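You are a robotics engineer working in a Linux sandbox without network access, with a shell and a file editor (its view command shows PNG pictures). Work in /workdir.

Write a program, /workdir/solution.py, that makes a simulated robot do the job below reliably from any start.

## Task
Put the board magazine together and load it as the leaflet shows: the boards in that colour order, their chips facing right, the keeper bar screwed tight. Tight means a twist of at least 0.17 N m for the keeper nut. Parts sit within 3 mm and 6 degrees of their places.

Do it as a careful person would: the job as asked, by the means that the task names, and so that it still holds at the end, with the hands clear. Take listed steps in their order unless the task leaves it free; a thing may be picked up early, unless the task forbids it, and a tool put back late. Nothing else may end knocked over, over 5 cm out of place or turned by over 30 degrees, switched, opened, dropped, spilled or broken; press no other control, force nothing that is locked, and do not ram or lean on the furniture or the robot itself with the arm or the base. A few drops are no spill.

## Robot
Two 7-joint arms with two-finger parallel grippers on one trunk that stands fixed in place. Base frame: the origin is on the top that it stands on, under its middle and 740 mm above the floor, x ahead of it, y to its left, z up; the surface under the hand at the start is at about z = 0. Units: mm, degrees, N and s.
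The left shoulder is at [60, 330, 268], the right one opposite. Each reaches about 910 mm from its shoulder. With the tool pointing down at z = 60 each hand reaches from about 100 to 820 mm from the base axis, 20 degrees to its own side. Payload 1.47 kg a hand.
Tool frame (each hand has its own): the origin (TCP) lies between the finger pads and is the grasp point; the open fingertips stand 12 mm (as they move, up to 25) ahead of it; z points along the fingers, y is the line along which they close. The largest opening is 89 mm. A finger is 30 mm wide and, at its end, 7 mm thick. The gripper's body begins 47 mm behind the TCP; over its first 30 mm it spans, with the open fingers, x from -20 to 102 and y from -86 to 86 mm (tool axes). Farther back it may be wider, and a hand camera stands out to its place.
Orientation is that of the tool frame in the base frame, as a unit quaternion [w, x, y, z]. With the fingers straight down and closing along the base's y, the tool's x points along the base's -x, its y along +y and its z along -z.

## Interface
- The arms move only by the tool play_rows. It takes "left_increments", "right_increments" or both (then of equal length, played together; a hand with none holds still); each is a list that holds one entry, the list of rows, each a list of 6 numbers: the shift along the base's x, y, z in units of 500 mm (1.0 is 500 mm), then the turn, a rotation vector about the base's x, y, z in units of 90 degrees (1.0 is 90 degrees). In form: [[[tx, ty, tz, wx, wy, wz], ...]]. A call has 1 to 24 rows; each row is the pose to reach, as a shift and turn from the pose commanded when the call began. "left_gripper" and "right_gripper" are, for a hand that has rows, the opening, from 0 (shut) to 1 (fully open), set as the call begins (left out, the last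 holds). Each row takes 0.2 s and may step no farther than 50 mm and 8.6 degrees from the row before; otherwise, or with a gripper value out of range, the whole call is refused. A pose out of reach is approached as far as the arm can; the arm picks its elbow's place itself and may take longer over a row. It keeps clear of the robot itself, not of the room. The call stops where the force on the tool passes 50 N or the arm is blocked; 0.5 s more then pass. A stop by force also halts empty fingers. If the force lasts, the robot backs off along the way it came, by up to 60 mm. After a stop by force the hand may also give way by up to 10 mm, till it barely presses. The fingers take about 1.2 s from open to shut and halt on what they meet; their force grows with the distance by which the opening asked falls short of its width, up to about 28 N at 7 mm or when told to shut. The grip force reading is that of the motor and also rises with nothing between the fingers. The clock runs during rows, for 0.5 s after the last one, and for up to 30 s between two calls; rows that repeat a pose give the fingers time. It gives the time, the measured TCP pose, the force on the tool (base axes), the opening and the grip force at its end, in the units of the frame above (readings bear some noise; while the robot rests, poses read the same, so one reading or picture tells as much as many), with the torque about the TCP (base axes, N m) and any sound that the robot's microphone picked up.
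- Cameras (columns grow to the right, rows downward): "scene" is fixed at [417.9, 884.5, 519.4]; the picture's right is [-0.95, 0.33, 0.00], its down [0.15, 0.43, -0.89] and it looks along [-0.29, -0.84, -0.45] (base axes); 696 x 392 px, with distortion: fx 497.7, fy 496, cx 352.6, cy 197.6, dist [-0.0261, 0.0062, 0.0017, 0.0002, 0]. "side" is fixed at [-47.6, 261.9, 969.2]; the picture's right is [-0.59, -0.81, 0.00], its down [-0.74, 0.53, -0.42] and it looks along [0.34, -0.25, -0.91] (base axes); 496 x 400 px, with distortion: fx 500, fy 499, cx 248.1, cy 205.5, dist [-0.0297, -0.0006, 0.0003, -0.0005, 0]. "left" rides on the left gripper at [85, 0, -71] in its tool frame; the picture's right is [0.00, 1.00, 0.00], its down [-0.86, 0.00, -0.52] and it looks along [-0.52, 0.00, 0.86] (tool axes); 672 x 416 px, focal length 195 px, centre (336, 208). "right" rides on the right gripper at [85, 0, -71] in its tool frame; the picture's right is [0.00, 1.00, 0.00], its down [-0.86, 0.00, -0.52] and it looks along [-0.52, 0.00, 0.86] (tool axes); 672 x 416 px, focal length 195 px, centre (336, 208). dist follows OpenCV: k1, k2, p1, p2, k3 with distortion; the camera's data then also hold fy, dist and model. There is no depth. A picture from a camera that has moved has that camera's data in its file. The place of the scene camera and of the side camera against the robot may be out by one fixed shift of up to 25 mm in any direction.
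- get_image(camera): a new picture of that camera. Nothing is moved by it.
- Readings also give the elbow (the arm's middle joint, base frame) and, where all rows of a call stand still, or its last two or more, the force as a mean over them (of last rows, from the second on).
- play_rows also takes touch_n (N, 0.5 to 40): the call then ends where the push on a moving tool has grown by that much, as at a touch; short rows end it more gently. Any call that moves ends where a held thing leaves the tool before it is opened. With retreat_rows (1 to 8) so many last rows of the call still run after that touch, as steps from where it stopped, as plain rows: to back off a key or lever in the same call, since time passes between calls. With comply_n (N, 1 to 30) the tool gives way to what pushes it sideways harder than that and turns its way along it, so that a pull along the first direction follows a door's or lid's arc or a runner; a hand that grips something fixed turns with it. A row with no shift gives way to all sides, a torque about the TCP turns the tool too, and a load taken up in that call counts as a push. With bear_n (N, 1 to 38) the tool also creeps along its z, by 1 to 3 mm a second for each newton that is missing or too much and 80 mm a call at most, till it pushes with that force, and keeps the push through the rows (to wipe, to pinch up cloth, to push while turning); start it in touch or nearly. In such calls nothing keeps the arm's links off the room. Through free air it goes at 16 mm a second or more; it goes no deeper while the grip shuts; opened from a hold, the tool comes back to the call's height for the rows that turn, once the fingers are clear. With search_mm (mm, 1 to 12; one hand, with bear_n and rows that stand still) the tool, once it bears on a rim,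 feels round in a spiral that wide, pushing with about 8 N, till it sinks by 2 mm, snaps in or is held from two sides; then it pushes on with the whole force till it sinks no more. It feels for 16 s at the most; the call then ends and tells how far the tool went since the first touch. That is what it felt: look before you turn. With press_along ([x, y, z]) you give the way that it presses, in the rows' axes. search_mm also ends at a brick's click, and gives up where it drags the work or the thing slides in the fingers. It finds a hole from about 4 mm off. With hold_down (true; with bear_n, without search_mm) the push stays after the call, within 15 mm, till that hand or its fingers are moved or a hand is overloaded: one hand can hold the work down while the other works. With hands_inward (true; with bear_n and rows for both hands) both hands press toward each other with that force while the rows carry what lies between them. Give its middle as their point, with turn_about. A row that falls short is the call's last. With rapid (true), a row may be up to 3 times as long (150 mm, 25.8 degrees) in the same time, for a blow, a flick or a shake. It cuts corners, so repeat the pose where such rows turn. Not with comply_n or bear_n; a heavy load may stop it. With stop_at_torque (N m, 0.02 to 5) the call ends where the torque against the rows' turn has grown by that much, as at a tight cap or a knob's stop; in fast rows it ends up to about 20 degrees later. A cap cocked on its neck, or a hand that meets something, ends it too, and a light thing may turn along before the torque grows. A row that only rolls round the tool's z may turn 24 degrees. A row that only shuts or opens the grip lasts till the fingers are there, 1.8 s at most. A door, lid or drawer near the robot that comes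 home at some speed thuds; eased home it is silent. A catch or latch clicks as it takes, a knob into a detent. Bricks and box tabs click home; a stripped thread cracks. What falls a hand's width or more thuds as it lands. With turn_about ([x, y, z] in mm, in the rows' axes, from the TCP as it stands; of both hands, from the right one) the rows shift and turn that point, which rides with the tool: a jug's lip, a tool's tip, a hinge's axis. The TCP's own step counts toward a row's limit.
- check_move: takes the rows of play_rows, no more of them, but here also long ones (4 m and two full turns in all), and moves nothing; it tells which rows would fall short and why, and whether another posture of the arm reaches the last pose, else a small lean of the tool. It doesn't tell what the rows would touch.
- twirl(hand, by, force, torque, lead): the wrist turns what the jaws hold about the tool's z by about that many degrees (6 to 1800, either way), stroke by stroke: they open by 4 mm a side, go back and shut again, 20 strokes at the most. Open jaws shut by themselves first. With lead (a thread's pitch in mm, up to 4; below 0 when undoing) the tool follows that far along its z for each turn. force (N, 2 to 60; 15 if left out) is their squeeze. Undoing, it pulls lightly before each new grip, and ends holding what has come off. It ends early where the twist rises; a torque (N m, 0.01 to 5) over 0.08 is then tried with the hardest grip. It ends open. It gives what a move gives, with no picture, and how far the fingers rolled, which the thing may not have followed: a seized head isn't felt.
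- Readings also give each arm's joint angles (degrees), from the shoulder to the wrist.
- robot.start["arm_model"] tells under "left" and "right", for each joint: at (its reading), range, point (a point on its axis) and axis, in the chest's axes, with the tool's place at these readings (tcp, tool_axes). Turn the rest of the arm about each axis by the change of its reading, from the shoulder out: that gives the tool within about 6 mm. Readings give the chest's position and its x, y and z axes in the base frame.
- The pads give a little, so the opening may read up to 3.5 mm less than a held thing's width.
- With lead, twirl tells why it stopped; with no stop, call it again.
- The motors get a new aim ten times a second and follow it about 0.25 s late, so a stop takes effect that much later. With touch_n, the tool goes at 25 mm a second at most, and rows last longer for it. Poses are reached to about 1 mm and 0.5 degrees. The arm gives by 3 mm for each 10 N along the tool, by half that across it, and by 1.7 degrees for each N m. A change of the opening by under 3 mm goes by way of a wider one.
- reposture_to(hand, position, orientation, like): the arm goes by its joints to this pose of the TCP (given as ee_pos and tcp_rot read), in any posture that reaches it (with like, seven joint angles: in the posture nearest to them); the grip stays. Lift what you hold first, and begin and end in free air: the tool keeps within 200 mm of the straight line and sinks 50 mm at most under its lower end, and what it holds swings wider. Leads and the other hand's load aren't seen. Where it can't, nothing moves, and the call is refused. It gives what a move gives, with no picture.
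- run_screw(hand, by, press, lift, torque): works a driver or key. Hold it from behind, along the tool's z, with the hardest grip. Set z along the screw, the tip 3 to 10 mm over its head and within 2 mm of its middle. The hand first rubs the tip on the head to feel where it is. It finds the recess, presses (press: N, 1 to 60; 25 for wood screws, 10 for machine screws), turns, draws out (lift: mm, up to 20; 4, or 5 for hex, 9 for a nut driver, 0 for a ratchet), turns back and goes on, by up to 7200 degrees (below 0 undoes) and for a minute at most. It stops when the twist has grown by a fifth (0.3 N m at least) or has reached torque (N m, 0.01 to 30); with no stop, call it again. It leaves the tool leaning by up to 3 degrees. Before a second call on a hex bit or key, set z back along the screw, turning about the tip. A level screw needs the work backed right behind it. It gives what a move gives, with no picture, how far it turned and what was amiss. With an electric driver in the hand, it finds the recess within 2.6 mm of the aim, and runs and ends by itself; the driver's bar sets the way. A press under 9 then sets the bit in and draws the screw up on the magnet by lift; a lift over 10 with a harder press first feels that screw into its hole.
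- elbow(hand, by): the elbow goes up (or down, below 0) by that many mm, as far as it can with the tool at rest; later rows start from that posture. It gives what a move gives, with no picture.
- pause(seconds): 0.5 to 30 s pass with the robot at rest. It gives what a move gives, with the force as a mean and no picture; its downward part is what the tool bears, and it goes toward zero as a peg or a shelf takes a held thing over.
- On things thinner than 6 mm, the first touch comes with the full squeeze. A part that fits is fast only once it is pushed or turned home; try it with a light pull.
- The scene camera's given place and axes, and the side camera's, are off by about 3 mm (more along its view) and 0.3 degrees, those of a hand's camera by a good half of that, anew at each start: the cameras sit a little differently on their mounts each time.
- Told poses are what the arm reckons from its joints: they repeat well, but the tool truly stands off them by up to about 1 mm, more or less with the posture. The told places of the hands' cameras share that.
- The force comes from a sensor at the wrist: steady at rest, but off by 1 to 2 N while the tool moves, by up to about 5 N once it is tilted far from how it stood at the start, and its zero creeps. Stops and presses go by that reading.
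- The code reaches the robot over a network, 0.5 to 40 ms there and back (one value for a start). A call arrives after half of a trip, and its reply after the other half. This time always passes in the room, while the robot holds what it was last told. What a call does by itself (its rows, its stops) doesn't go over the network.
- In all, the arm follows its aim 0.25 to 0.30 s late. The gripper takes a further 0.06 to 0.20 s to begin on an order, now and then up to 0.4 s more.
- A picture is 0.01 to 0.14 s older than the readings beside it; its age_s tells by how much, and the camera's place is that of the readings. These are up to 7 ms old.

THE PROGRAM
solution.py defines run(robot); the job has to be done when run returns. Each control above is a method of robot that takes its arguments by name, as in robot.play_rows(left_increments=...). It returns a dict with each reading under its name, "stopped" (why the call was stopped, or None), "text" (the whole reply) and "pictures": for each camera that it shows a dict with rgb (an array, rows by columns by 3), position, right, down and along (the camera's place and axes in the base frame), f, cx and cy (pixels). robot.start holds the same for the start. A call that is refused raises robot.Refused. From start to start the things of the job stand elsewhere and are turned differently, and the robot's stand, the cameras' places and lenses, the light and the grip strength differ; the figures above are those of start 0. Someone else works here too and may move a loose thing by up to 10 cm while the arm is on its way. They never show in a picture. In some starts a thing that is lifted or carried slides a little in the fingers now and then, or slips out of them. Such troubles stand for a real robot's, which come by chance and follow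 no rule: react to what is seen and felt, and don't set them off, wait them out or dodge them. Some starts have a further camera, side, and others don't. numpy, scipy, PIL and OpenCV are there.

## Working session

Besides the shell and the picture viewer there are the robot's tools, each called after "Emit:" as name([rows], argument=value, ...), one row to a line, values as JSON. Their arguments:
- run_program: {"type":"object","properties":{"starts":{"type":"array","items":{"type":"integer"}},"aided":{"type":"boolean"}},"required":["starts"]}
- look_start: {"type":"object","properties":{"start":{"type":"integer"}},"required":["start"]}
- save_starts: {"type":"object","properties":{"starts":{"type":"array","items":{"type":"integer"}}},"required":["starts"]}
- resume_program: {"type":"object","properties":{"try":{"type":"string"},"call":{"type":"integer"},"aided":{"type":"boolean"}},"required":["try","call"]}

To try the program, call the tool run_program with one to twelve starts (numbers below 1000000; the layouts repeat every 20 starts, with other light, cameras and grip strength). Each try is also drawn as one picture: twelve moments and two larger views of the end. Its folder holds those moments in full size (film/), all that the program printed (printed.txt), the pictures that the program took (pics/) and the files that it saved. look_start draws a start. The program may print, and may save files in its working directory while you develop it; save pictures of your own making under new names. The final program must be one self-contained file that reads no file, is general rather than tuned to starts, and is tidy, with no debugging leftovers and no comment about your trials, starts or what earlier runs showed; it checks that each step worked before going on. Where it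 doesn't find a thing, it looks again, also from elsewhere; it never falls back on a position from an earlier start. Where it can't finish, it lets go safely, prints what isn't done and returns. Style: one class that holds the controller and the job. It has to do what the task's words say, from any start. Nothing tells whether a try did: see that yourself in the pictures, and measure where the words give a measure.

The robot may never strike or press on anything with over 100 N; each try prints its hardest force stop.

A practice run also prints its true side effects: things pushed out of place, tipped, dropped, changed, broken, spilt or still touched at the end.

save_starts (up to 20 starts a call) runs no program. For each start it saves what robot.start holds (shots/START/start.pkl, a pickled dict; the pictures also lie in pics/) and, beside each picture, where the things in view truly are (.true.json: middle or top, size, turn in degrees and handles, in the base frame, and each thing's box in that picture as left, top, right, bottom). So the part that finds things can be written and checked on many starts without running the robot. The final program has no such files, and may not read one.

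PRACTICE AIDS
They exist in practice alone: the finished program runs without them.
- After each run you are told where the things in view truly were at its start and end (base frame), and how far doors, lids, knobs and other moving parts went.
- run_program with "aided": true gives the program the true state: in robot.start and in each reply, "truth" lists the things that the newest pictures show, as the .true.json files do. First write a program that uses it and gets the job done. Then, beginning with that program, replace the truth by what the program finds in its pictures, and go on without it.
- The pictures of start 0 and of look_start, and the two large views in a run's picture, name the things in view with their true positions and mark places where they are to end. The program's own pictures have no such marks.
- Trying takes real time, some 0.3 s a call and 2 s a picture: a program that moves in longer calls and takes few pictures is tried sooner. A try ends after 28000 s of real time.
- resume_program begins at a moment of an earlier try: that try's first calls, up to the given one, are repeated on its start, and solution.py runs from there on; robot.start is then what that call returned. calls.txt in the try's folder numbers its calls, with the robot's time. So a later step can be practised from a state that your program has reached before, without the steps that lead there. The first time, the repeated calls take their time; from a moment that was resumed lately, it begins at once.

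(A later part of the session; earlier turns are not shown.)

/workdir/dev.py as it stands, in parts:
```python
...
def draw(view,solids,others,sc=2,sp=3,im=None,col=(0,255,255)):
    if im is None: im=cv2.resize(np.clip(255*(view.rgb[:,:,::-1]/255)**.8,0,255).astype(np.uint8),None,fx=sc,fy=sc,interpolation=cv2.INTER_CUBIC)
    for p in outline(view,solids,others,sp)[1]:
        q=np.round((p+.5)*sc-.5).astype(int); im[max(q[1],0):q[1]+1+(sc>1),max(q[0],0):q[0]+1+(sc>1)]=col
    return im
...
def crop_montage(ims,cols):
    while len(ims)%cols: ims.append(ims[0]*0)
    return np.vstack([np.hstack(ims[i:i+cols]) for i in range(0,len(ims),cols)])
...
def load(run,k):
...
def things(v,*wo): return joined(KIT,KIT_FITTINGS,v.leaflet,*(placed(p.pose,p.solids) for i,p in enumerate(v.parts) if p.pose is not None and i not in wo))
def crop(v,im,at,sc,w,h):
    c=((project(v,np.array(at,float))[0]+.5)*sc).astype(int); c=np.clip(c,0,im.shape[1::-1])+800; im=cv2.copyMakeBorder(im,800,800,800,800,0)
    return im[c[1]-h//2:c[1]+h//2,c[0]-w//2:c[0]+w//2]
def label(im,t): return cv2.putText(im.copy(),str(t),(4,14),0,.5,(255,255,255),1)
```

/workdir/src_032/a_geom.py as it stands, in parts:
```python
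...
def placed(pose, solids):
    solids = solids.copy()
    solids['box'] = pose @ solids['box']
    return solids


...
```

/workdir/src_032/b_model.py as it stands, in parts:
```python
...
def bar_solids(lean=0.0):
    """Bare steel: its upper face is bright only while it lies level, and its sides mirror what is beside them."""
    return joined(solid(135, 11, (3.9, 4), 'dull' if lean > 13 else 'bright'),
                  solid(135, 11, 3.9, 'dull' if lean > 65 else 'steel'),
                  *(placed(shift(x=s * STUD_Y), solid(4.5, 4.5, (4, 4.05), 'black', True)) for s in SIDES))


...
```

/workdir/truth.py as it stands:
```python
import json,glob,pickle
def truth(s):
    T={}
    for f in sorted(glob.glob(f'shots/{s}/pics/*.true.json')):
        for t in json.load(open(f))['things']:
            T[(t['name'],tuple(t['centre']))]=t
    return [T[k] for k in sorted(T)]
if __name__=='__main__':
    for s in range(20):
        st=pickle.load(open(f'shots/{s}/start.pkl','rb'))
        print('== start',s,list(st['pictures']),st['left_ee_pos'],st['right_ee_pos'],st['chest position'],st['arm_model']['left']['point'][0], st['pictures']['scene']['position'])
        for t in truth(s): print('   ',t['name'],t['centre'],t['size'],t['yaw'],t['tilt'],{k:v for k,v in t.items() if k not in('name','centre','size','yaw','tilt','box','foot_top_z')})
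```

Emit:
run_program(starts=[236,240,241,242,244,245,247,249,251,253,254,255])

```text
start 236: the program ran to its end; ended at 1191 s after 532 calls; force stops 0; side effects: none; picture: runs/032_start236/film.png
truly, at the start (base frame, mm): grooved wall middle [444.0, 170.0, 44.0], turned -90.0 degrees; grooved wall middle [416.0, 170.0, 44.0], turned 90.0 degrees; green finished board middle [410.0, 446.0, 52.0], turned 0.0 degrees; green finished board middle [330.0, -34.0, 52.0], turned 0.0 degrees; blue finished board middle [410.0, -114.0, 52.0], turned 0.0 degrees; red finished board middle [330.0, 366.0, 52.0], turned 0.0 degrees; green finished board middle [330.0, -114.0, 52.0], turned 0.0 degrees; blue finished board middle [330.0, 446.0, 52.0], turned 0.0 degrees; blue finished board middle [410.0, 366.0, 52.0], turned 0.0 degrees; red finished board middle [410.0, -34.0, 52.0], turned 0.0 degrees; end plate middle [248.0, 395.0, 30.0], turned -90.0 degrees; end plate middle [248.0, -55.0, 30.0], turned -90.0 degrees; keeper bar middle [372.0, 170.0, 20.0], turned -90.0 degrees; keeper nut middle [218.0, 442.0, 15.0], turned 86.0 degrees; keeper nut middle [93.0, 87.0, 7.0], turned 150.0 degrees; board magazine leaflet middle [595.0, 135.0, 133.0], turned -87.0 degrees
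truly, at the end (base frame, mm): grooved wall middle [321.0, 170.0, 50.0], turned -90.0 degrees; grooved wall middle [247.0, 170.0, 50.0], turned 90.0 degrees; green finished board middle [284.0, 157.0, 72.0], turned 0.0 degrees; green finished board middle [284.0, 245.0, 72.0], turned 0.0 degrees; blue finished board middle [284.0, 201.0, 72.0], turned 0.0 degrees; red finished board middle [283.0, 91.0, 72.0], turned 0.0 degrees; green finished board middle [284.0, 223.0, 72.0], turned 0.0 degrees; blue finished board middle [284.0, 135.0, 72.0], turned 0.0 degrees; blue finished board middle [284.0, 113.0, 72.0], turned 0.0 degrees; red finished board middle [284.0, 179.0, 72.0], turned 0.0 degrees; end plate middle [284.0, 265.0, 64.0], turned -180.0 degrees; end plate middle [284.0, 75.0, 64.0], turned 0.0 degrees; keeper bar middle [283.0, 170.0, 121.0], turned -90.0 degrees; keeper nut middle [284.0, 294.0, 132.0], turned 25.0 degrees; keeper nut middle [284.0, 46.0, 132.0], turned 91.0 degrees
the leaflet shows green, green, blue, red, green, blue, blue, red
the magazine is built, loaded and screwed tight

start 240: the program ran to its end; ended at 1247 s after 549 calls; force stops 0; side effects: none; picture: runs/032_start240/film.png
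truly, at the start (base frame, mm): grooved wall middle [394.0, 120.0, 44.0], turned -90.0 degrees; grooved wall middle [366.0, 120.0, 44.0], turned 90.0 degrees; green finished board middle [360.0, 396.0, 52.0], turned 0.0 degrees; green finished board middle [280.0, -84.0, 52.0], turned 0.0 degrees; blue finished board middle [360.0, -164.0, 52.0], turned 0.0 degrees; red finished board middle [280.0, 316.0, 52.0], turned 0.0 degrees; green finished board middle [280.0, -164.0, 52.0], turned 0.0 degrees; blue finished board middle [280.0, 396.0, 52.0], turned 0.0 degrees; blue finished board middle [360.0, 316.0, 52.0], turned 0.0 degrees; red finished board middle [360.0, -84.0, 52.0], turned 0.0 degrees; end plate middle [198.0, 345.0, 30.0], turned -90.0 degrees; end plate middle [198.0, -105.0, 30.0], turned -90.0 degrees; keeper bar middle [322.0, 120.0, 20.0], turned -90.0 degrees; keeper nut middle [100.0, -4.0, 7.0], turned 68.0 degrees; board magazine leaflet middle [528.0, 108.0, 133.0], turned -90.0 degrees; beige kit board middle [290.0, 120.0, 10.0], turned -90.0 degrees
truly, at the end (base frame, mm): grooved wall middle [271.0, 120.0, 50.0], turned -90.0 degrees; grooved wall middle [197.0, 120.0, 50.0], turned 90.0 degrees; green finished board middle [234.0, 107.0, 72.0], turned 0.0 degrees; green finished board middle [234.0, 195.0, 72.0], turned 0.0 degrees; blue finished board middle [234.0, 151.0, 72.0], turned 0.0 degrees; red finished board middle [234.0, 41.0, 72.0], turned 0.0 degrees; green finished board middle [234.0, 173.0, 72.0], turned 0.0 degrees; blue finished board middle [234.0, 85.0, 72.0], turned 0.0 degrees; blue finished board middle [233.0, 63.0, 72.0], turned 0.0 degrees; red finished board middle [234.0, 129.0, 72.0], turned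 0.0 degrees; end plate middle [234.0, 215.0, 64.0], turned 180.0 degrees; end plate middle [234.0, 26.0, 64.0], turned 0.0 degrees; keeper bar middle [234.0, 120.0, 121.0], turned -90.0 degrees; keeper nut middle [234.0, 244.0, 132.0], turned -6.0 degrees; keeper nut middle [234.0, -4.0, 132.0], turned 41.0 degrees
the leaflet shows green, green, blue, red, green, blue, blue, red
the magazine is built, loaded and screwed tight

start 241: the program ran to its end; ended at 1255 s after 600 calls; force stops 0; side effects: none; picture: runs/032_start241/film.png
truly, at the start (base frame, mm): grooved wall middle [394.0, 120.0, 44.0], turned -90.0 degrees; grooved wall middle [366.0, 120.0, 44.0], turned 90.0 degrees; green finished board middle [360.0, 396.0, 52.0], turned 0.0 degrees; green finished board middle [280.0, -84.0, 52.0], turned 0.0 degrees; blue finished board middle [360.0, -164.0, 52.0], turned 0.0 degrees; red finished board middle [280.0, 316.0, 52.0], turned 0.0 degrees; green finished board middle [280.0, -164.0, 52.0], turned 0.0 degrees; blue finished board middle [280.0, 396.0, 52.0], turned 0.0 degrees; blue finished board middle [360.0, 316.0, 52.0], turned 0.0 degrees; red finished board middle [360.0, -84.0, 52.0], turned 0.0 degrees; end plate middle [198.0, 345.0, 30.0], turned -90.0 degrees; end plate middle [198.0, -105.0, 30.0], turned -90.0 degrees; keeper bar middle [322.0, 120.0, 20.0], turned -90.0 degrees; keeper nut middle [34.0, 207.0, 7.0], turned -114.0 degrees; keeper nut middle [152.0, -248.0, 7.0], turned 1.0 degrees; board magazine leaflet middle [539.0, 98.0, 133.0], turned -87.0 degrees
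truly, at the end (base frame, mm): grooved wall middle [271.0, 120.0, 50.0], turned -90.0 degrees; grooved wall middle [197.0, 120.0, 50.0], turned 90.0 degrees; green finished board middle [233.0, 107.0, 72.0], turned 0.0 degrees; green finished board middle [233.0, 195.0, 72.0], turned 0.0 degrees; blue finished board middle [233.0, 151.0, 72.0], turned 0.0 degrees; red finished board middle [234.0, 41.0, 72.0], turned 0.0 degrees; green finished board middle [233.0, 173.0, 72.0], turned 0.0 degrees; blue finished board middle [233.0, 85.0, 72.0], turned 0.0 degrees; blue finished board middle [233.0, 63.0, 72.0], turned 0.0 degrees; red finished board middle [233.0, 129.0, 72.0], turned 0.0 degrees; end plate middle [234.0, 215.0, 64.0], turned -180.0 degrees; end plate middle [234.0, 25.0, 64.0], turned 0.0 degrees; keeper bar middle [233.0, 120.0, 121.0], turned -90.0 degrees; keeper nut middle [234.0, 244.0, 132.0], turned -173.0 degrees; keeper nut middle [234.0, -4.0, 132.0], turned -173.0 degrees
the leaflet shows green, green, blue, red, green, blue, blue, red
the left hand has no free way; trying again
the magazine is built, loaded and screwed tight

start 242: the program ran to its end; ended at 1434 s after 659 calls; force stops 0; side effects: none; picture: runs/032_start242/film.png
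truly, at the start (base frame, mm): grooved wall middle [394.0, 70.0, 44.0], turned -90.0 degrees; grooved wall middle [366.0, 70.0, 44.0], turned 90.0 degrees; green finished board middle [360.0, 346.0, 52.0], turned 0.0 degrees; green finished board middle [280.0, -134.0, 52.0], turned 0.0 degrees; blue finished board middle [360.0, -214.0, 52.0], turned 0.0 degrees; red finished board middle [280.0, 266.0, 52.0], turned 0.0 degrees; green finished board middle [280.0, -214.0, 52.0], turned 0.0 degrees; blue finished board middle [280.0, 346.0, 52.0], turned 0.0 degrees; blue finished board middle [360.0, 266.0, 52.0], turned 0.0 degrees; red finished board middle [360.0, -134.0, 52.0], turned 0.0 degrees; end plate middle [198.0, 295.0, 30.0], turned -90.0 degrees; end plate middle [198.0, -155.0, 30.0], turned -90.0 degrees; keeper bar middle [322.0, 70.0, 20.0], turned -90.0 degrees; keeper nut middle [463.0, 398.0, 7.0], turned 125.0 degrees; keeper nut middle [396.0, -268.0, 15.0], turned -56.0 degrees; board magazine leaflet middle [550.0, 98.0, 133.0], turned -93.0 degrees
truly, at the end (base frame, mm): grooved wall middle [271.0, 70.0, 50.0], turned -90.0 degrees; grooved wall middle [197.0, 70.0, 50.0], turned 90.0 degrees; green finished board middle [234.0, 57.0, 72.0], turned 0.0 degrees; green finished board middle [234.0, 145.0, 72.0], turned 0.0 degrees; blue finished board middle [233.0, 101.0, 72.0], turned 0.0 degrees; red finished board middle [234.0, -9.0, 72.0], turned 0.0 degrees; green finished board middle [233.0, 123.0, 72.0], turned 0.0 degrees; blue finished board middle [233.0, 35.0, 72.0], turned 0.0 degrees; blue finished board middle [233.0, 13.0, 72.0], turned 0.0 degrees; red finished board middle [234.0, 79.0, 72.0], turned 0.0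 degrees; end plate middle [234.0, 165.0, 64.0], turned 180.0 degrees; end plate middle [233.0, -25.0, 64.0], turned 0.0 degrees; keeper bar middle [358.0, 49.0, 24.0], turned 76.0 degrees; keeper nut middle [234.0, 194.0, 132.0], turned 61.0 degrees; keeper nut middle [234.0, -54.0, 132.0], turned 31.0 degrees
the leaflet shows green, green, blue, red, green, blue, blue, red
the board slipped out; trying again
the keeper bar did not go in; trying again
the keeper nut did not go in; trying again
the magazine is built, loaded and screwed tight

start 244: the program ran to its end; ended at 1285 s after 595 calls; force stops 0; side effects: none; picture: runs/032_start244/film.png
truly, at the start (base frame, mm): grooved wall middle [394.0, 120.0, 44.0], turned -90.0 degrees; grooved wall middle [366.0, 120.0, 44.0], turned 90.0 degrees; green finished board middle [360.0, 396.0, 52.0], turned 0.0 degrees; green finished board middle [280.0, -84.0, 52.0], turned 0.0 degrees; blue finished board middle [360.0, -164.0, 52.0], turned 0.0 degrees; red finished board middle [280.0, 316.0, 52.0], turned 0.0 degrees; green finished board middle [280.0, -164.0, 52.0], turned 0.0 degrees; blue finished board middle [280.0, 396.0, 52.0], turned 0.0 degrees; blue finished board middle [360.0, 316.0, 52.0], turned 0.0 degrees; red finished board middle [360.0, -84.0, 52.0], turned 0.0 degrees; end plate middle [198.0, 345.0, 30.0], turned -90.0 degrees; end plate middle [198.0, -105.0, 30.0], turned -90.0 degrees; keeper bar middle [322.0, 120.0, 20.0], turned -90.0 degrees; keeper nut middle [164.0, 488.0, 10.0], turned 6.0 degrees; keeper nut middle [70.0, -218.0, 7.0], turned -98.0 degrees; board magazine leaflet middle [542.0, 133.0, 133.0], turned -94.0 degrees
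truly, at the end (base frame, mm): grooved wall middle [271.0, 120.0, 50.0], turned -90.0 degrees; grooved wall middle [197.0, 120.0, 50.0], turned 90.0 degrees; green finished board middle [234.0, 107.0, 72.0], turned 0.0 degrees; green finished board middle [234.0, 195.0, 72.0], turned 0.0 degrees; blue finished board middle [234.0, 151.0, 72.0], turned 0.0 degrees; red finished board middle [234.0, 41.0, 72.0], turned 0.0 degrees; green finished board middle [234.0, 173.0, 72.0], turned 0.0 degrees; blue finished board middle [234.0, 85.0, 72.0], turned 0.0 degrees; blue finished board middle [234.0, 63.0, 72.0], turned 0.0 degrees; red finished board middle [234.0, 129.0, 72.0], turned 0.0 degrees; end plate middle [234.0, 215.0, 64.0], turned -180.0 degrees; end plate middle [234.0, 25.0, 64.0], turned 0.0 degrees; keeper bar middle [234.0, 120.0, 121.0], turned -90.0 degrees; keeper nut middle [234.0, 244.0, 132.0], turned -25.0 degrees; keeper nut middle [234.0, -4.0, 132.0], turned 46.0 degrees
the leaflet shows green, green, blue, red, green, blue, blue, red
the left arm did not get there: it fell short; trying again
the left hand has no free way; trying again
the right arm did not get there: it fell short; trying again
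the magazine is built, loaded and screwed tight

start 245: the program ran to its end; ended at 1204 s after 548 calls; force stops 0; side effects: none; picture: runs/032_start245/film.png
truly, at the start (base frame, mm): grooved wall middle [444.0, 70.0, 44.0], turned -90.0 degrees; grooved wall middle [416.0, 70.0, 44.0], turned 90.0 degrees; green finished board middle [410.0, 346.0, 52.0], turned 0.0 degrees; green finished board middle [330.0, -134.0, 52.0], turned 0.0 degrees; blue finished board middle [410.0, -214.0, 52.0], turned 0.0 degrees; red finished board middle [330.0, 266.0, 52.0], turned 0.0 degrees; green finished board middle [330.0, -214.0, 52.0], turned 0.0 degrees; blue finished board middle [330.0, 346.0, 52.0], turned 0.0 degrees; blue finished board middle [410.0, 266.0, 52.0], turned 0.0 degrees; red finished board middle [410.0, -134.0, 52.0], turned 0.0 degrees; end plate middle [248.0, 295.0, 30.0], turned -90.0 degrees; end plate middle [248.0, -155.0, 30.0], turned -90.0 degrees; keeper bar middle [372.0, 70.0, 20.0], turned -90.0 degrees; keeper nut middle [135.0, 59.0, 7.0], turned -1.0 degrees; keeper nut middle [38.0, -127.0, 7.0], turned -157.0 degrees; board magazine leaflet middle [596.0, 99.0, 133.0], turned -87.0 degrees
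truly, at the end (base frame, mm): grooved wall middle [321.0, 70.0, 50.0], turned -90.0 degrees; grooved wall middle [247.0, 70.0, 50.0], turned 90.0 degrees; green finished board middle [284.0, 57.0, 72.0], turned 0.0 degrees; green finished board middle [284.0, 145.0, 72.0], turned 0.0 degrees; blue finished board middle [284.0, 101.0, 72.0], turned 0.0 degrees; red finished board middle [284.0, -9.0, 72.0], turned 0.0 degrees; green finished board middle [284.0, 123.0, 72.0], turned 0.0 degrees; blue finished board middle [284.0, 35.0, 72.0], turned 0.0 degrees; blue finished board middle [284.0, 13.0, 72.0], turned 0.0 degrees; red finished board middle [284.0, 79.0, 72.0], turned 0.0 degrees; end plate middle [284.0, 165.0, 64.0], turned -180.0 degrees; end plate middle [284.0, -25.0, 64.0], turned 0.0 degrees; keeper bar middle [284.0, 70.0, 121.0], turned -90.0 degrees; keeper nut middle [284.0, 194.0, 132.0], turned -31.0 degrees; keeper nut middle [284.0, -54.0, 132.0], turned -147.0 degrees
the leaflet shows green, green, blue, red, green, blue, blue, red
the magazine is built, loaded and screwed tight

start 247: the program ran to its end; ended at 1306 s after 601 calls; force stops 0; side effects: none; picture: runs/032_start247/film.png
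truly, at the start (base frame, mm): grooved wall middle [394.0, 170.0, 44.0], turned -90.0 degrees; grooved wall middle [366.0, 170.0, 44.0], turned 90.0 degrees; green finished board middle [360.0, 446.0, 52.0], turned 0.0 degrees; green finished board middle [280.0, -34.0, 52.0], turned 0.0 degrees; blue finished board middle [360.0, -114.0, 52.0], turned 0.0 degrees; red finished board middle [280.0, 366.0, 52.0], turned 0.0 degrees; green finished board middle [280.0, -114.0, 52.0], turned 0.0 degrees; blue finished board middle [280.0, 446.0, 52.0], turned 0.0 degrees; blue finished board middle [360.0, 366.0, 52.0], turned 0.0 degrees; red finished board middle [360.0, -34.0, 52.0], turned 0.0 degrees; end plate middle [198.0, 395.0, 30.0], turned -90.0 degrees; end plate middle [198.0, -55.0, 30.0], turned -90.0 degrees; keeper bar middle [322.0, 170.0, 20.0], turned -90.0 degrees; keeper nut middle [235.0, 512.0, 15.0], turned -152.0 degrees; keeper nut middle [78.0, -234.0, 7.0], turned -135.0 degrees; board magazine leaflet middle [551.0, 132.0, 133.0], turned -93.0 degrees
truly, at the end (base frame, mm): grooved wall middle [271.0, 170.0, 50.0], turned -90.0 degrees; grooved wall middle [197.0, 170.0, 50.0], turned 90.0 degrees; green finished board middle [234.0, 157.0, 72.0], turned 0.0 degrees; green finished board middle [234.0, 245.0, 72.0], turned 0.0 degrees; blue finished board middle [234.0, 201.0, 72.0], turned 0.0 degrees; red finished board middle [234.0, 91.0, 72.0], turned 0.0 degrees; green finished board middle [234.0, 223.0, 72.0], turned 0.0 degrees; blue finished board middle [234.0, 135.0, 72.0], turned 0.0 degrees; blue finished board middle [234.0, 113.0, 72.0], turned 0.0 degrees; red finished board middle [234.0, 179.0, 72.0], turned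 0.0 degrees; end plate middle [234.0, 265.0, 64.0], turned -180.0 degrees; end plate middle [234.0, 76.0, 64.0], turned 0.0 degrees; keeper bar middle [234.0, 170.0, 121.0], turned -90.0 degrees; keeper nut middle [234.0, 294.0, 132.0], turned 113.0 degrees; keeper nut middle [234.0, 46.0, 132.0], turned -131.0 degrees
the leaflet shows green, green, blue, red, green, blue, blue, red
the left hand has no free way; trying again
the magazine is built, loaded and screwed tight

start 249: the program ran to its end; ended at 1150 s after 533 calls; force stops 0; side effects: none; picture: runs/032_start249/film.png
truly, at the start (base frame, mm): grooved wall middle [394.0, 120.0, 44.0], turned -90.0 degrees; grooved wall middle [366.0, 120.0, 44.0], turned 90.0 degrees; green finished board middle [360.0, 396.0, 52.0], turned 0.0 degrees; green finished board middle [280.0, -84.0, 52.0], turned 0.0 degrees; blue finished board middle [360.0, -164.0, 52.0], turned 0.0 degrees; red finished board middle [280.0, 316.0, 52.0], turned 0.0 degrees; green finished board middle [280.0, -164.0, 52.0], turned 0.0 degrees; blue finished board middle [280.0, 396.0, 52.0], turned 0.0 degrees; blue finished board middle [360.0, 316.0, 52.0], turned 0.0 degrees; red finished board middle [360.0, -84.0, 52.0], turned 0.0 degrees; end plate middle [198.0, 345.0, 30.0], turned -90.0 degrees; end plate middle [198.0, -105.0, 30.0], turned -90.0 degrees; keeper bar middle [322.0, 120.0, 20.0], turned -90.0 degrees; keeper nut middle [121.0, 199.0, 7.0], turned -35.0 degrees; keeper nut middle [176.0, -234.0, 15.0], turned -153.0 degrees; board magazine leaflet middle [543.0, 64.0, 133.0], turned -94.0 degrees
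truly, at the end (base frame, mm): grooved wall middle [271.0, 120.0, 50.0], turned -90.0 degrees; grooved wall middle [197.0, 120.0, 50.0], turned 90.0 degrees; green finished board middle [234.0, 107.0, 72.0], turned 0.0 degrees; green finished board middle [234.0, 195.0, 72.0], turned 0.0 degrees; blue finished board middle [234.0, 151.0, 72.0], turned 0.0 degrees; red finished board middle [234.0, 41.0, 72.0], turned 0.0 degrees; green finished board middle [234.0, 173.0, 72.0], turned 0.0 degrees; blue finished board middle [234.0, 85.0, 72.0], turned 0.0 degrees; blue finished board middle [234.0, 63.0, 72.0], turned 0.0 degrees; red finished board middle [234.0, 129.0, 72.0], turned 0.0 degrees; end plate middle [234.0, 215.0, 64.0], turned -180.0 degrees; end plate middle [234.0, 25.0, 64.0], turned 0.0 degrees; keeper bar middle [234.0, 120.0, 121.0], turned -90.0 degrees; keeper nut middle [234.0, 244.0, 132.0], turned -89.0 degrees; keeper nut middle [234.0, -4.0, 132.0], turned -146.0 degrees
the leaflet shows green, green, blue, red, green, blue, blue, red
the magazine is built, loaded and screwed tight

start 251: the program ran to its end; ended at 1258 s after 553 calls; force stops 0; side effects: none; picture: runs/032_start251/film.png
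truly, at the start (base frame, mm): grooved wall middle [444.0, 120.0, 44.0], turned -90.0 degrees; grooved wall middle [416.0, 120.0, 44.0], turned 90.0 degrees; green finished board middle [410.0, 396.0, 52.0], turned 0.0 degrees; green finished board middle [330.0, -84.0, 52.0], turned 0.0 degrees; blue finished board middle [410.0, -164.0, 52.0], turned 0.0 degrees; red finished board middle [330.0, 316.0, 52.0], turned 0.0 degrees; green finished board middle [330.0, -164.0, 52.0], turned 0.0 degrees; blue finished board middle [330.0, 396.0, 52.0], turned 0.0 degrees; blue finished board middle [410.0, 316.0, 52.0], turned 0.0 degrees; red finished board middle [410.0, -84.0, 52.0], turned 0.0 degrees; end plate middle [248.0, 345.0, 30.0], turned -90.0 degrees; end plate middle [248.0, -105.0, 30.0], turned -90.0 degrees; keeper bar middle [372.0, 120.0, 20.0], turned -90.0 degrees; keeper nut middle [553.0, 373.0, 7.0], turned 87.0 degrees; keeper nut middle [176.0, -14.0, 7.0], turned -128.0 degrees; board magazine leaflet middle [615.0, 77.0, 133.0], turned -90.0 degrees
truly, at the end (base frame, mm): grooved wall middle [321.0, 120.0, 50.0], turned -90.0 degrees; grooved wall middle [247.0, 120.0, 50.0], turned 90.0 degrees; green finished board middle [284.0, 107.0, 72.0], turned 0.0 degrees; green finished board middle [284.0, 195.0, 72.0], turned 0.0 degrees; blue finished board middle [284.0, 151.0, 72.0], turned 0.0 degrees; red finished board middle [284.0, 41.0, 72.0], turned 0.0 degrees; green finished board middle [284.0, 173.0, 72.0], turned 0.0 degrees; blue finished board middle [285.0, 85.0, 72.0], turned 0.0 degrees; blue finished board middle [284.0, 63.0, 72.0], turned 0.0 degrees; red finished board middle [284.0, 129.0, 72.0], turned 0.0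 degrees; end plate middle [284.0, 215.0, 64.0], turned 180.0 degrees; end plate middle [284.0, 25.0, 64.0], turned 0.0 degrees; keeper bar middle [283.0, 120.0, 121.0], turned -90.0 degrees; keeper nut middle [284.0, 244.0, 132.0], turned 38.0 degrees; keeper nut middle [284.0, -4.0, 132.0], turned 177.0 degrees
the leaflet shows green, green, blue, red, green, blue, blue, red
the magazine is built, loaded and screwed tight

start 253: the program ran to its end; ended at 1278 s after 584 calls; force stops 0; side effects: none; picture: runs/032_start253/film.png
truly, at the start (base frame, mm): grooved wall middle [394.0, 120.0, 44.0], turned -90.0 degrees; grooved wall middle [366.0, 120.0, 44.0], turned 90.0 degrees; green finished board middle [360.0, 396.0, 52.0], turned 0.0 degrees; green finished board middle [280.0, -84.0, 52.0], turned 0.0 degrees; blue finished board middle [360.0, -164.0, 52.0], turned 0.0 degrees; red finished board middle [280.0, 316.0, 52.0], turned 0.0 degrees; green finished board middle [280.0, -164.0, 52.0], turned 0.0 degrees; blue finished board middle [280.0, 396.0, 52.0], turned 0.0 degrees; blue finished board middle [360.0, 316.0, 52.0], turned 0.0 degrees; red finished board middle [360.0, -84.0, 52.0], turned 0.0 degrees; end plate middle [198.0, 345.0, 30.0], turned -90.0 degrees; end plate middle [198.0, -105.0, 30.0], turned -90.0 degrees; keeper bar middle [322.0, 120.0, 20.0], turned -90.0 degrees; keeper nut middle [150.0, 461.0, 7.0], turned 84.0 degrees; keeper nut middle [214.0, -296.0, 7.0], turned -152.0 degrees; beige kit board middle [290.0, 120.0, 10.0], turned -90.0 degrees
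truly, at the end (base frame, mm): grooved wall middle [271.0, 120.0, 50.0], turned -90.0 degrees; grooved wall middle [197.0, 120.0, 50.0], turned 90.0 degrees; green finished board middle [234.0, 107.0, 72.0], turned 0.0 degrees; green finished board middle [234.0, 195.0, 72.0], turned 0.0 degrees; blue finished board middle [234.0, 151.0, 72.0], turned 0.0 degrees; red finished board middle [234.0, 41.0, 72.0], turned 0.0 degrees; green finished board middle [234.0, 173.0, 72.0], turned 0.0 degrees; blue finished board middle [234.0, 85.0, 72.0], turned 0.0 degrees; blue finished board middle [234.0, 63.0, 72.0], turned 0.0 degrees; red finished board middle [234.0, 129.0, 72.0], turned 0.0 degrees; end plate middle [234.0, 215.0, 64.0], turned -180.0 degrees; end plate middle [234.0, 25.0, 64.0], turned 0.0 degrees; keeper bar middle [234.0, 121.0, 121.0], turned -90.0 degrees; keeper nut middle [234.0, 244.0, 132.0], turned -3.0 degrees; keeper nut middle [234.0, -4.0, 132.0], turned -150.0 degrees
the leaflet shows green, green, blue, red, green, blue, blue, red
the keeper nut has turned in the fingers; trying again
the magazine is built, loaded and screwed tight

start 254: the program ran to its end; ended at 1285 s after 571 calls; force stops 0; side effects: none; picture: runs/032_start254/film.png
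truly, at the start (base frame, mm): grooved wall middle [394.0, 120.0, 44.0], turned -90.0 degrees; grooved wall middle [366.0, 120.0, 44.0], turned 90.0 degrees; green finished board middle [360.0, 396.0, 52.0], turned 0.0 degrees; green finished board middle [280.0, -84.0, 52.0], turned 0.0 degrees; blue finished board middle [360.0, -164.0, 52.0], turned 0.0 degrees; red finished board middle [280.0, 316.0, 52.0], turned 0.0 degrees; green finished board middle [280.0, -164.0, 52.0], turned 0.0 degrees; blue finished board middle [280.0, 396.0, 52.0], turned 0.0 degrees; blue finished board middle [360.0, 316.0, 52.0], turned 0.0 degrees; red finished board middle [360.0, -84.0, 52.0], turned 0.0 degrees; end plate middle [198.0, 345.0, 30.0], turned -90.0 degrees; end plate middle [198.0, -105.0, 30.0], turned -90.0 degrees; keeper bar middle [322.0, 120.0, 20.0], turned -90.0 degrees; keeper nut middle [243.0, 463.0, 15.0], turned 36.0 degrees; keeper nut middle [155.0, -243.0, 8.0], turned 120.0 degrees; board magazine leaflet middle [540.0, 69.0, 133.0], turned -89.0 degrees
truly, at the end (base frame, mm): grooved wall middle [271.0, 120.0, 50.0], turned -90.0 degrees; grooved wall middle [197.0, 120.0, 50.0], turned 90.0 degrees; green finished board middle [234.0, 107.0, 72.0], turned 0.0 degrees; green finished board middle [234.0, 195.0, 72.0], turned 0.0 degrees; blue finished board middle [234.0, 151.0, 72.0], turned 0.0 degrees; red finished board middle [233.0, 41.0, 72.0], turned 0.0 degrees; green finished board middle [233.0, 173.0, 72.0], turned 0.0 degrees; blue finished board middle [233.0, 85.0, 72.0], turned 0.0 degrees; blue finished board middle [233.0, 63.0, 72.0], turned 0.0 degrees; red finished board middle [233.0, 129.0, 72.0], turned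 0.0 degrees; end plate middle [234.0, 215.0, 64.0], turned -180.0 degrees; end plate middle [234.0, 25.0, 64.0], turned 0.0 degrees; keeper bar middle [234.0, 120.0, 121.0], turned -90.0 degrees; keeper nut middle [234.0, 244.0, 132.0], turned -55.0 degrees; keeper nut middle [234.0, -4.0, 132.0], turned 93.0 degrees
the leaflet shows green, green, blue, red, green, blue, blue, red
the magazine is built, loaded and screwed tight

start 255: the program ran to its end; ended at 1229 s after 552 calls; force stops 0; side effects: none; picture: runs/032_start255/film.png
truly, at the start (base frame, mm): grooved wall middle [394.0, 120.0, 44.0], turned -90.0 degrees; grooved wall middle [366.0, 120.0, 44.0], turned 90.0 degrees; green finished board middle [360.0, 396.0, 52.0], turned 0.0 degrees; green finished board middle [280.0, -84.0, 52.0], turned 0.0 degrees; blue finished board middle [360.0, -164.0, 52.0], turned 0.0 degrees; red finished board middle [280.0, 316.0, 52.0], turned 0.0 degrees; green finished board middle [280.0, -164.0, 52.0], turned 0.0 degrees; blue finished board middle [280.0, 396.0, 52.0], turned 0.0 degrees; blue finished board middle [360.0, 316.0, 52.0], turned 0.0 degrees; red finished board middle [360.0, -84.0, 52.0], turned 0.0 degrees; end plate middle [198.0, 345.0, 30.0], turned -90.0 degrees; end plate middle [198.0, -105.0, 30.0], turned -90.0 degrees; keeper bar middle [322.0, 120.0, 20.0], turned -90.0 degrees; keeper nut middle [408.0, 281.0, 15.0], turned 100.0 degrees; keeper nut middle [320.0, -248.0, 10.0], turned 132.0 degrees; board magazine leaflet middle [546.0, 130.0, 133.0], turned -87.0 degrees
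truly, at the end (base frame, mm): grooved wall middle [271.0, 120.0, 50.0], turned -90.0 degrees; grooved wall middle [197.0, 120.0, 50.0], turned 90.0 degrees; green finished board middle [234.0, 107.0, 72.0], turned 0.0 degrees; green finished board middle [234.0, 195.0, 72.0], turned 0.0 degrees; blue finished board middle [234.0, 151.0, 72.0], turned 0.0 degrees; red finished board middle [234.0, 41.0, 72.0], turned 0.0 degrees; green finished board middle [234.0, 173.0, 72.0], turned 0.0 degrees; blue finished board middle [234.0, 85.0, 72.0], turned 0.0 degrees; blue finished board middle [234.0, 63.0, 72.0], turned 0.0 degrees; red finished board middle [234.0, 129.0, 72.0], turned 0.0 degrees; end plate middle [234.0, 214.0, 64.0], turned 180.0 degrees; end plate middle [234.0, 25.0, 64.0], turned 0.0 degrees; keeper bar middle [233.0, 120.0, 121.0], turned -90.0 degrees; keeper nut middle [234.0, 244.0, 132.0], turned 50.0 degrees; keeper nut middle [234.0, -4.0, 132.0], turned 99.0 degrees
the leaflet shows green, green, blue, red, green, blue, blue, red
the magazine is built, loaded and screwed tight
```

```bash
cd /workdir
f=runs/032_start242/log.txt; n=$(grep -n -m1 "INSTALL keeper\|INSTALL bar" $f | cut -d: -f1); sed -n "$n,$((n+75))p" $f | cut -c1-185
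```

```text
  772.6    95 INSTALL bar12  goal [  0.   0. 121.   0.   0.  90.]
  772.6    95 take bar12 right cost 6.2 op 27.416666666666668 w 22.916666666666668 tip [ 0.   0.9 -4.4] z [-1.9  0.  -9.8] x [ -0. -10.   0.]
  772.6    95 park left
  775.1    95     l repos {'optional': True} [ 12.1 -75.8 193.9] F [0.6, -0.5, 0.5] op 12.8 [55, -10, 1, 133, 10, 63, 52]  
  782.2    95     l repos {'optional': True} [ 92.3 107.4 806.6] F [0.4, -0.2, 0.4] op 12.8 [30, -35, 0, 78, 0, 72, 0]  
  786.0    95     r play_  [102.8   0.3  98.3] F [-0.2, -0.1, -0.3] op 36.4 [32, 19, 22, 116, 2, 53, 141]  
  787.2    95     r repos {'optional': True} [103.3  -0.1  97.7] F [-0.3, -0.3, 0.0] op 36.4 [51, 18, 1, 116, 10, 54, 135]  
  787.2    95   look 101 r True [116.8 -85.1 169.4] kit [233.29  69.92   0.6   -0.18   0.09   0.04]
  787.2    96   likeliest 1 1 [88.3 -2.  20.2  0.3  0.  89.9] lean 0 0.93 8168
  789.6    96     r play_  [94.8 -1.9 58.2] F [-0.2, 0.0, 0.1] op 27.6 [51, 21, 1, 119, 11, 48, 135]  
  791.8    96     r play_ {'touch_n': 6} [91.7 -1.6 40.1] F [-0.4, 0.0, 0.0] op 27.6 [52, 23, 2, 120, 12, 45, 134]  
  793.0    96     r play_  [91.8 -1.6 40.2] F [-0.3, 0.1, 0.2] op 22.8 [52, 23, 2, 120, 12, 45, 134]  
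  803.0    96     l play_  [124.5  72.6 224.8] F [0.7, -0.4, 0.3] op 70.0 [20, -2, -9, 124, 30, 89, 33]  
  804.4    96     l play_  [106.8  74.5 205. ] F [0.5, -0.4, 0.1] op 70.0 [20, 1, -9, 126, 32, 90, 35]  
  804.4    96   look 102 l True [197.7 137.9 191.9] kit [233.82  69.32  -0.49  -0.14  -0.    -0.08]
  804.4    96   look 103 r True [ 17.7 -83.9 259. ] kit [233.83  69.4   -0.23  -0.17  -0.01   0.02]
  804.4    97   fit <genexpr> 2 0.61 moved [ 1.5  0.3  0.6 -1.2 -0.2 -0.1] at [ -0.6   2.2 166.8  -0.6  -1.   90. ]
  804.4    97   fit <genexpr> 2 0.85 moved [-12.2   0.    2.6  -0.1  -2.   -0.4] at [ -0.3 -11.5 168.9   1.6  -1.6  89.7]
  806.3    97   look 104 l True [198.  137.8 192. ] kit [233.68  69.31  -0.51  -0.15  -0.01  -0.06]
  806.3    97   look 105 r True [ 18.2 -70.  242.7] kit [233.92  69.83  -0.24  -0.17  -0.01   0.02]
  806.3    97   fit <genexpr> 2 0.58 moved [-0.1  0.2 -3.1  0.2  2.   0.2] at [ -0.6  -0.7 147.2  -1.3   1.8  89.9]
  806.3    97   fit <genexpr> 2 0.59 moved [-4.7  0.3 -3.   0.5  2.   0.2] at [ -0.6  -5.3 147.3  -1.    2.1  89.9]
  807.9    97   look 106 l True [197.7 138.  192. ] kit [233.8   69.33  -0.54  -0.15   0.    -0.08]
  807.9    98   look 107 r True [ 18.1 -72.7 239.5] kit [233.9   69.67  -0.03  -0.18   0.01   0.01]
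  807.9    98   fit <genexpr> 2 0.6 moved [ 1.8  0.3 -0.   0.4  0.   0.1] at [ -0.4   1.6 146.1   0.3   0.5  90. ]
  807.9    98   fit <genexpr> 2 0.6 moved [ 1.4  0.3 -0.1  0.4  0.   0.1] at [ -0.4   1.2 146.1   0.3   0.5  90. ]
  809.5    98 lower drop 4 hold change [-10.7   0.5  -0.4   0.5   0.2  -0.1]
  811.2    98     r play_ {'touch_n': 5} [  5.   11.2 161.9] F [-0.5, 0.4, 0.3] op 22.8 [56, 4, 7, 123, 10, 58, 147] stopped in row 6 (right hand): the force on the tool changed by as m
  812.6    98     r play_ {'bear_n': 8} [  4.   11.9 158.5] F [-0.8, 2.3, 1.1] op 22.8 [56, 4, 7, 123, 10, 58, 147]  
  814.4    98     r play_ {'touch_n': 5} [  4.1  11.6 153. ] F [-0.5, 4.3, 0.4] op 22.4 [56, 5, 7, 124, 11, 57, 146] stopped in row 6 (right hand): the force on the tool changed by as m
  815.7    98     r play_ {'bear_n': 8} [  4.2  11.6 153. ] F [-2.3, -0.2, 8.5] op 22.4 [56, 5, 7, 124, 10, 57, 146]  
  824.3    98     r play_ {'bear_n': 10, 'search_mm': 3} [ 10.9  16.8 150.9] F [-1.3, 0.2, 4.8] op 22.0 [55, 6, 7, 122, 10, 57, 146]  
  824.3    98 lowered False [ 6.8  6.   9.4 -0.2 -0.2  0.4]
  825.9    98 !! put_in the keeper bar did not go in
  834.9    99   look 108 l True [197.8 138.  192.1] kit [233.72  69.29  -0.51  -0.16   0.01  -0.07]
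  834.9    99   look 109 r True [-18.5  74.6 257.7] kit [234.01  70.32   0.22   0.08  -0.07  -0.03]
  834.9    99   fit <genexpr> 2 0.52 moved [ 0.8 -0.7 -0.9 -0.8 -1.1  0.2] at [ -1.1  -1.9 163.9  -1.9  -0.5 -89.7]
  834.9    99   fit <genexpr> 2 0.54 moved [ 1.  -1.7  3.  -1.9 -3.3 -0.5] at [ -2.2  -2.  167.7  -4.5  -1.5 -90.4]
  836.8    99   look 110 l True [197.9 137.9 192.1] kit [233.69  69.24  -0.52  -0.15   0.01  -0.07]
  836.8    99   look 111 r True [-18.   74.1 245.5] kit [233.82  70.09   0.15   0.08  -0.08  -0.01]
  836.8    99   fit <genexpr> 2 0.55 moved [-1.3 -0.3  0.   3.  -3.4 -0.9] at [  0.3   1.8 149.8  -0.4  -4.8 -90.6]
  836.8   100   fit <genexpr> 2 0.59 moved [ 5.2 -0.3  0.2  3.2 -3.6 -1. ] at [  0.3  -4.6 150.   -0.4  -5.1 -90.6]
  838.4   100   look 112 l True [197.8 137.9 192.1] kit [233.73  69.26  -0.47  -0.15   0.01  -0.08]
  838.4   100   look 113 r True [-14.6  65.9 246.7] kit [233.86  70.32   0.11   0.06  -0.05  -0.05]
  838.4   100   fit <genexpr> 2 0.59 moved [-1.9  0.5 -0.4  2.8 -0.3 -0. ] at [  0.3   1.2 145.9   2.2  -2.7 -90.1]
  838.4   100   fit <genexpr> 2 0.6 moved [-2.2  0.4 -0.4  2.8 -0.3 -0. ] at [  0.3   1.5 145.9   2.2  -2.7 -90.1]
  840.0   100 lower drop 2 hold change [-13.    0.1  -1.8   5.5  -4.7  -0.7]
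  842.6   100     r play_ {'touch_n': 5} [ -1.6 -14.7 152.6] F [-0.5, 0.3, 1.4] op 22.0 [63, -7, 4, 140, -5, 41, -19] stopped in row 10 (right hand): the force on the tool changed by as
  844.0   100     r play_ {'bear_n': 8} [ -1.4 -14.4 152.5] F [-1.6, -2.8, 7.9] op 22.0 [63, -7, 4, 140, -4, 41, -20]  
  855.2   100     r play_ {'bear_n': 10, 'search_mm': 3} [ -1.6 -24.2 151.4] F [1.4, 2.0, 7.2] op 22.0 [63, -9, 4, 143, -4, 39, -24]  
  857.7   100     r play_ {'touch_n': 5} [ -3.4 -16.8 150.5] F [-0.3, 0.0, -1.1] op 22.0 [62, -8, 5, 141, -4, 40, -21] stopped in row 4 (right hand): the force on the tool changed by as
  859.1   100     r play_ {'bear_n': 8} [ -3.2 -16.6 150.1] F [-2.4, -4.7, 8.1] op 22.0 [62, -8, 5, 141, -4, 40, -21]  
  859.1   100 lowered True [-1.6 -1.8  8.1 -0.   0.3  0.2]
  860.9   100     r play_  [ -3.2 -16.7 150.1] F [-0.7, -0.2, 0.0] op 28.4 [62, -8, 5, 141, -4, 40, -21]  
  862.7   100   look 114 l True [197.7 137.9 192. ] kit [233.81  69.29  -0.45  -0.15   0.01  -0.08]
  862.7   101   look 115 r True [-17.6  56.7 286.7] kit [234.2   70.33   0.19   0.05  -0.02  -0.07]
  862.7   101   fit inspect 2 0.47 moved [ 0.6 -1.  -2.9  1.5  0.2 -0. ] at [ -1.   -0.6 118.1   1.3  -1.  -90. ]
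  862.7   101 HOME bar12 [0. 0. 0.] 0.0
  862.7   101 TIGHTEN nut13
  862.7   101 INSTALL nut13  goal [  0.  123.5 141.    0.    0.    0. ]
  862.7   101 LOCATE nut13
  867.4   101     l play_  [229.  328.3  69.3] F [0.7, -0.4, 0.2] op 88.8 [8, 5, -18, 141, 3, 34, -12]  
  867.4   101   look 116 l True [314.6 328.6 140.2] kit [233.86  69.23   0.28   0.04   0.02  -0.  ]
  872.1   101     l play_  [229.5 328.3  68.7] F [0.5, -0.3, 0.0] op 88.8 [6, 5, -15, 141, 2, 34, -101]  
  872.1   101   look 117 l True [232.1 238.9 144.5] kit [232.35  71.34  -1.49  -0.34   0.07   0.07]
  877.4   101     l play_  [230.5 327.  118.9] F [0.8, -0.4, 0.1] op 88.8 [3, -2, -13, 139, 0, 43, 21]  
  881.5   101     l play_  [229.6 328.3  68.9] F [0.6, -0.3, 0.3] op 88.8 [1, 5, -11, 142, 2, 34, 108]  
  881.5   101   fit register 1 0.5 moved [-1.2 -0.1  0.3 -0.1  0.   0. ] at [-1.2 -0.1  0.3 -0.1  0.   0. ]
  881.5   101   look 118 l False [183.7 403.7 137.3] kit [234.07  69.59   0.     0.     0.    -0.03]
  881.5   103   likeliest 3 8 [229.7 328.3   8.8  -1.6   8.2 -33. ] lean 8 0.55 1844
  881.5   103   likeliest 3 8 [228.8 328.4   8.7  -0.5  -0.7   1.8] lean 1 0.53 1845
  881.5   105   likeliest 3 18 [229.7 328.5   9.6   0.   -0.1   3.9] lean 0 0.42 1874
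  881.5   105   likeliest 3 18 [229.4 328.7  10.6  22.7  51.3 123.9] lean 45 0.4 1694
  881.5   105 locate gave None [229.7 328.5   9.6   0.   -0.1   3.9]
  881.5   108 take nut13 left cost 1.5 op 42 w 24 tip [ 0.  0. -7.] z [  0.   0. -10.] x [-5.6  8.3 -0. ]
  890.8   109     l play_  [229.2 328.7  87.1] F [0.6, -0.3, 0.1] op 42.0 [2, 2, -11, 140, 1, 37, 113]  
```

```bash
cd /workdir; export OMP_NUM_THREADS=1 OPENBLAS_NUM_THREADS=1; cat > t242.py <<'E'
from dev import *
run='032_start242'; ims=[]
for k in (102,104,106,108,110,112,114,103,105,107,109,111,113,115):
    v=load(run,k); p=v.parts[12].pose
    im=draw(v,placed(p,bar_solids()),things(v,12),2,6)
    ims.append(label(cv2.resize(crop(v,im,p[:3,3],2,760,380),None,fx=.66,fy=.66,interpolation=cv2.INTER_AREA),k))
o=[ims[i] for i in (0,7,1,8,2,9,3,10,5,12,6,13)]
cv2.imwrite('v/a.png',crop_montage(o,2+0*1) if 0 else np.hstack([crop_montage(o[:6],1),crop_montage(o[6:],1)]))
E
python3 t242.py
```

```text
(no output)
```

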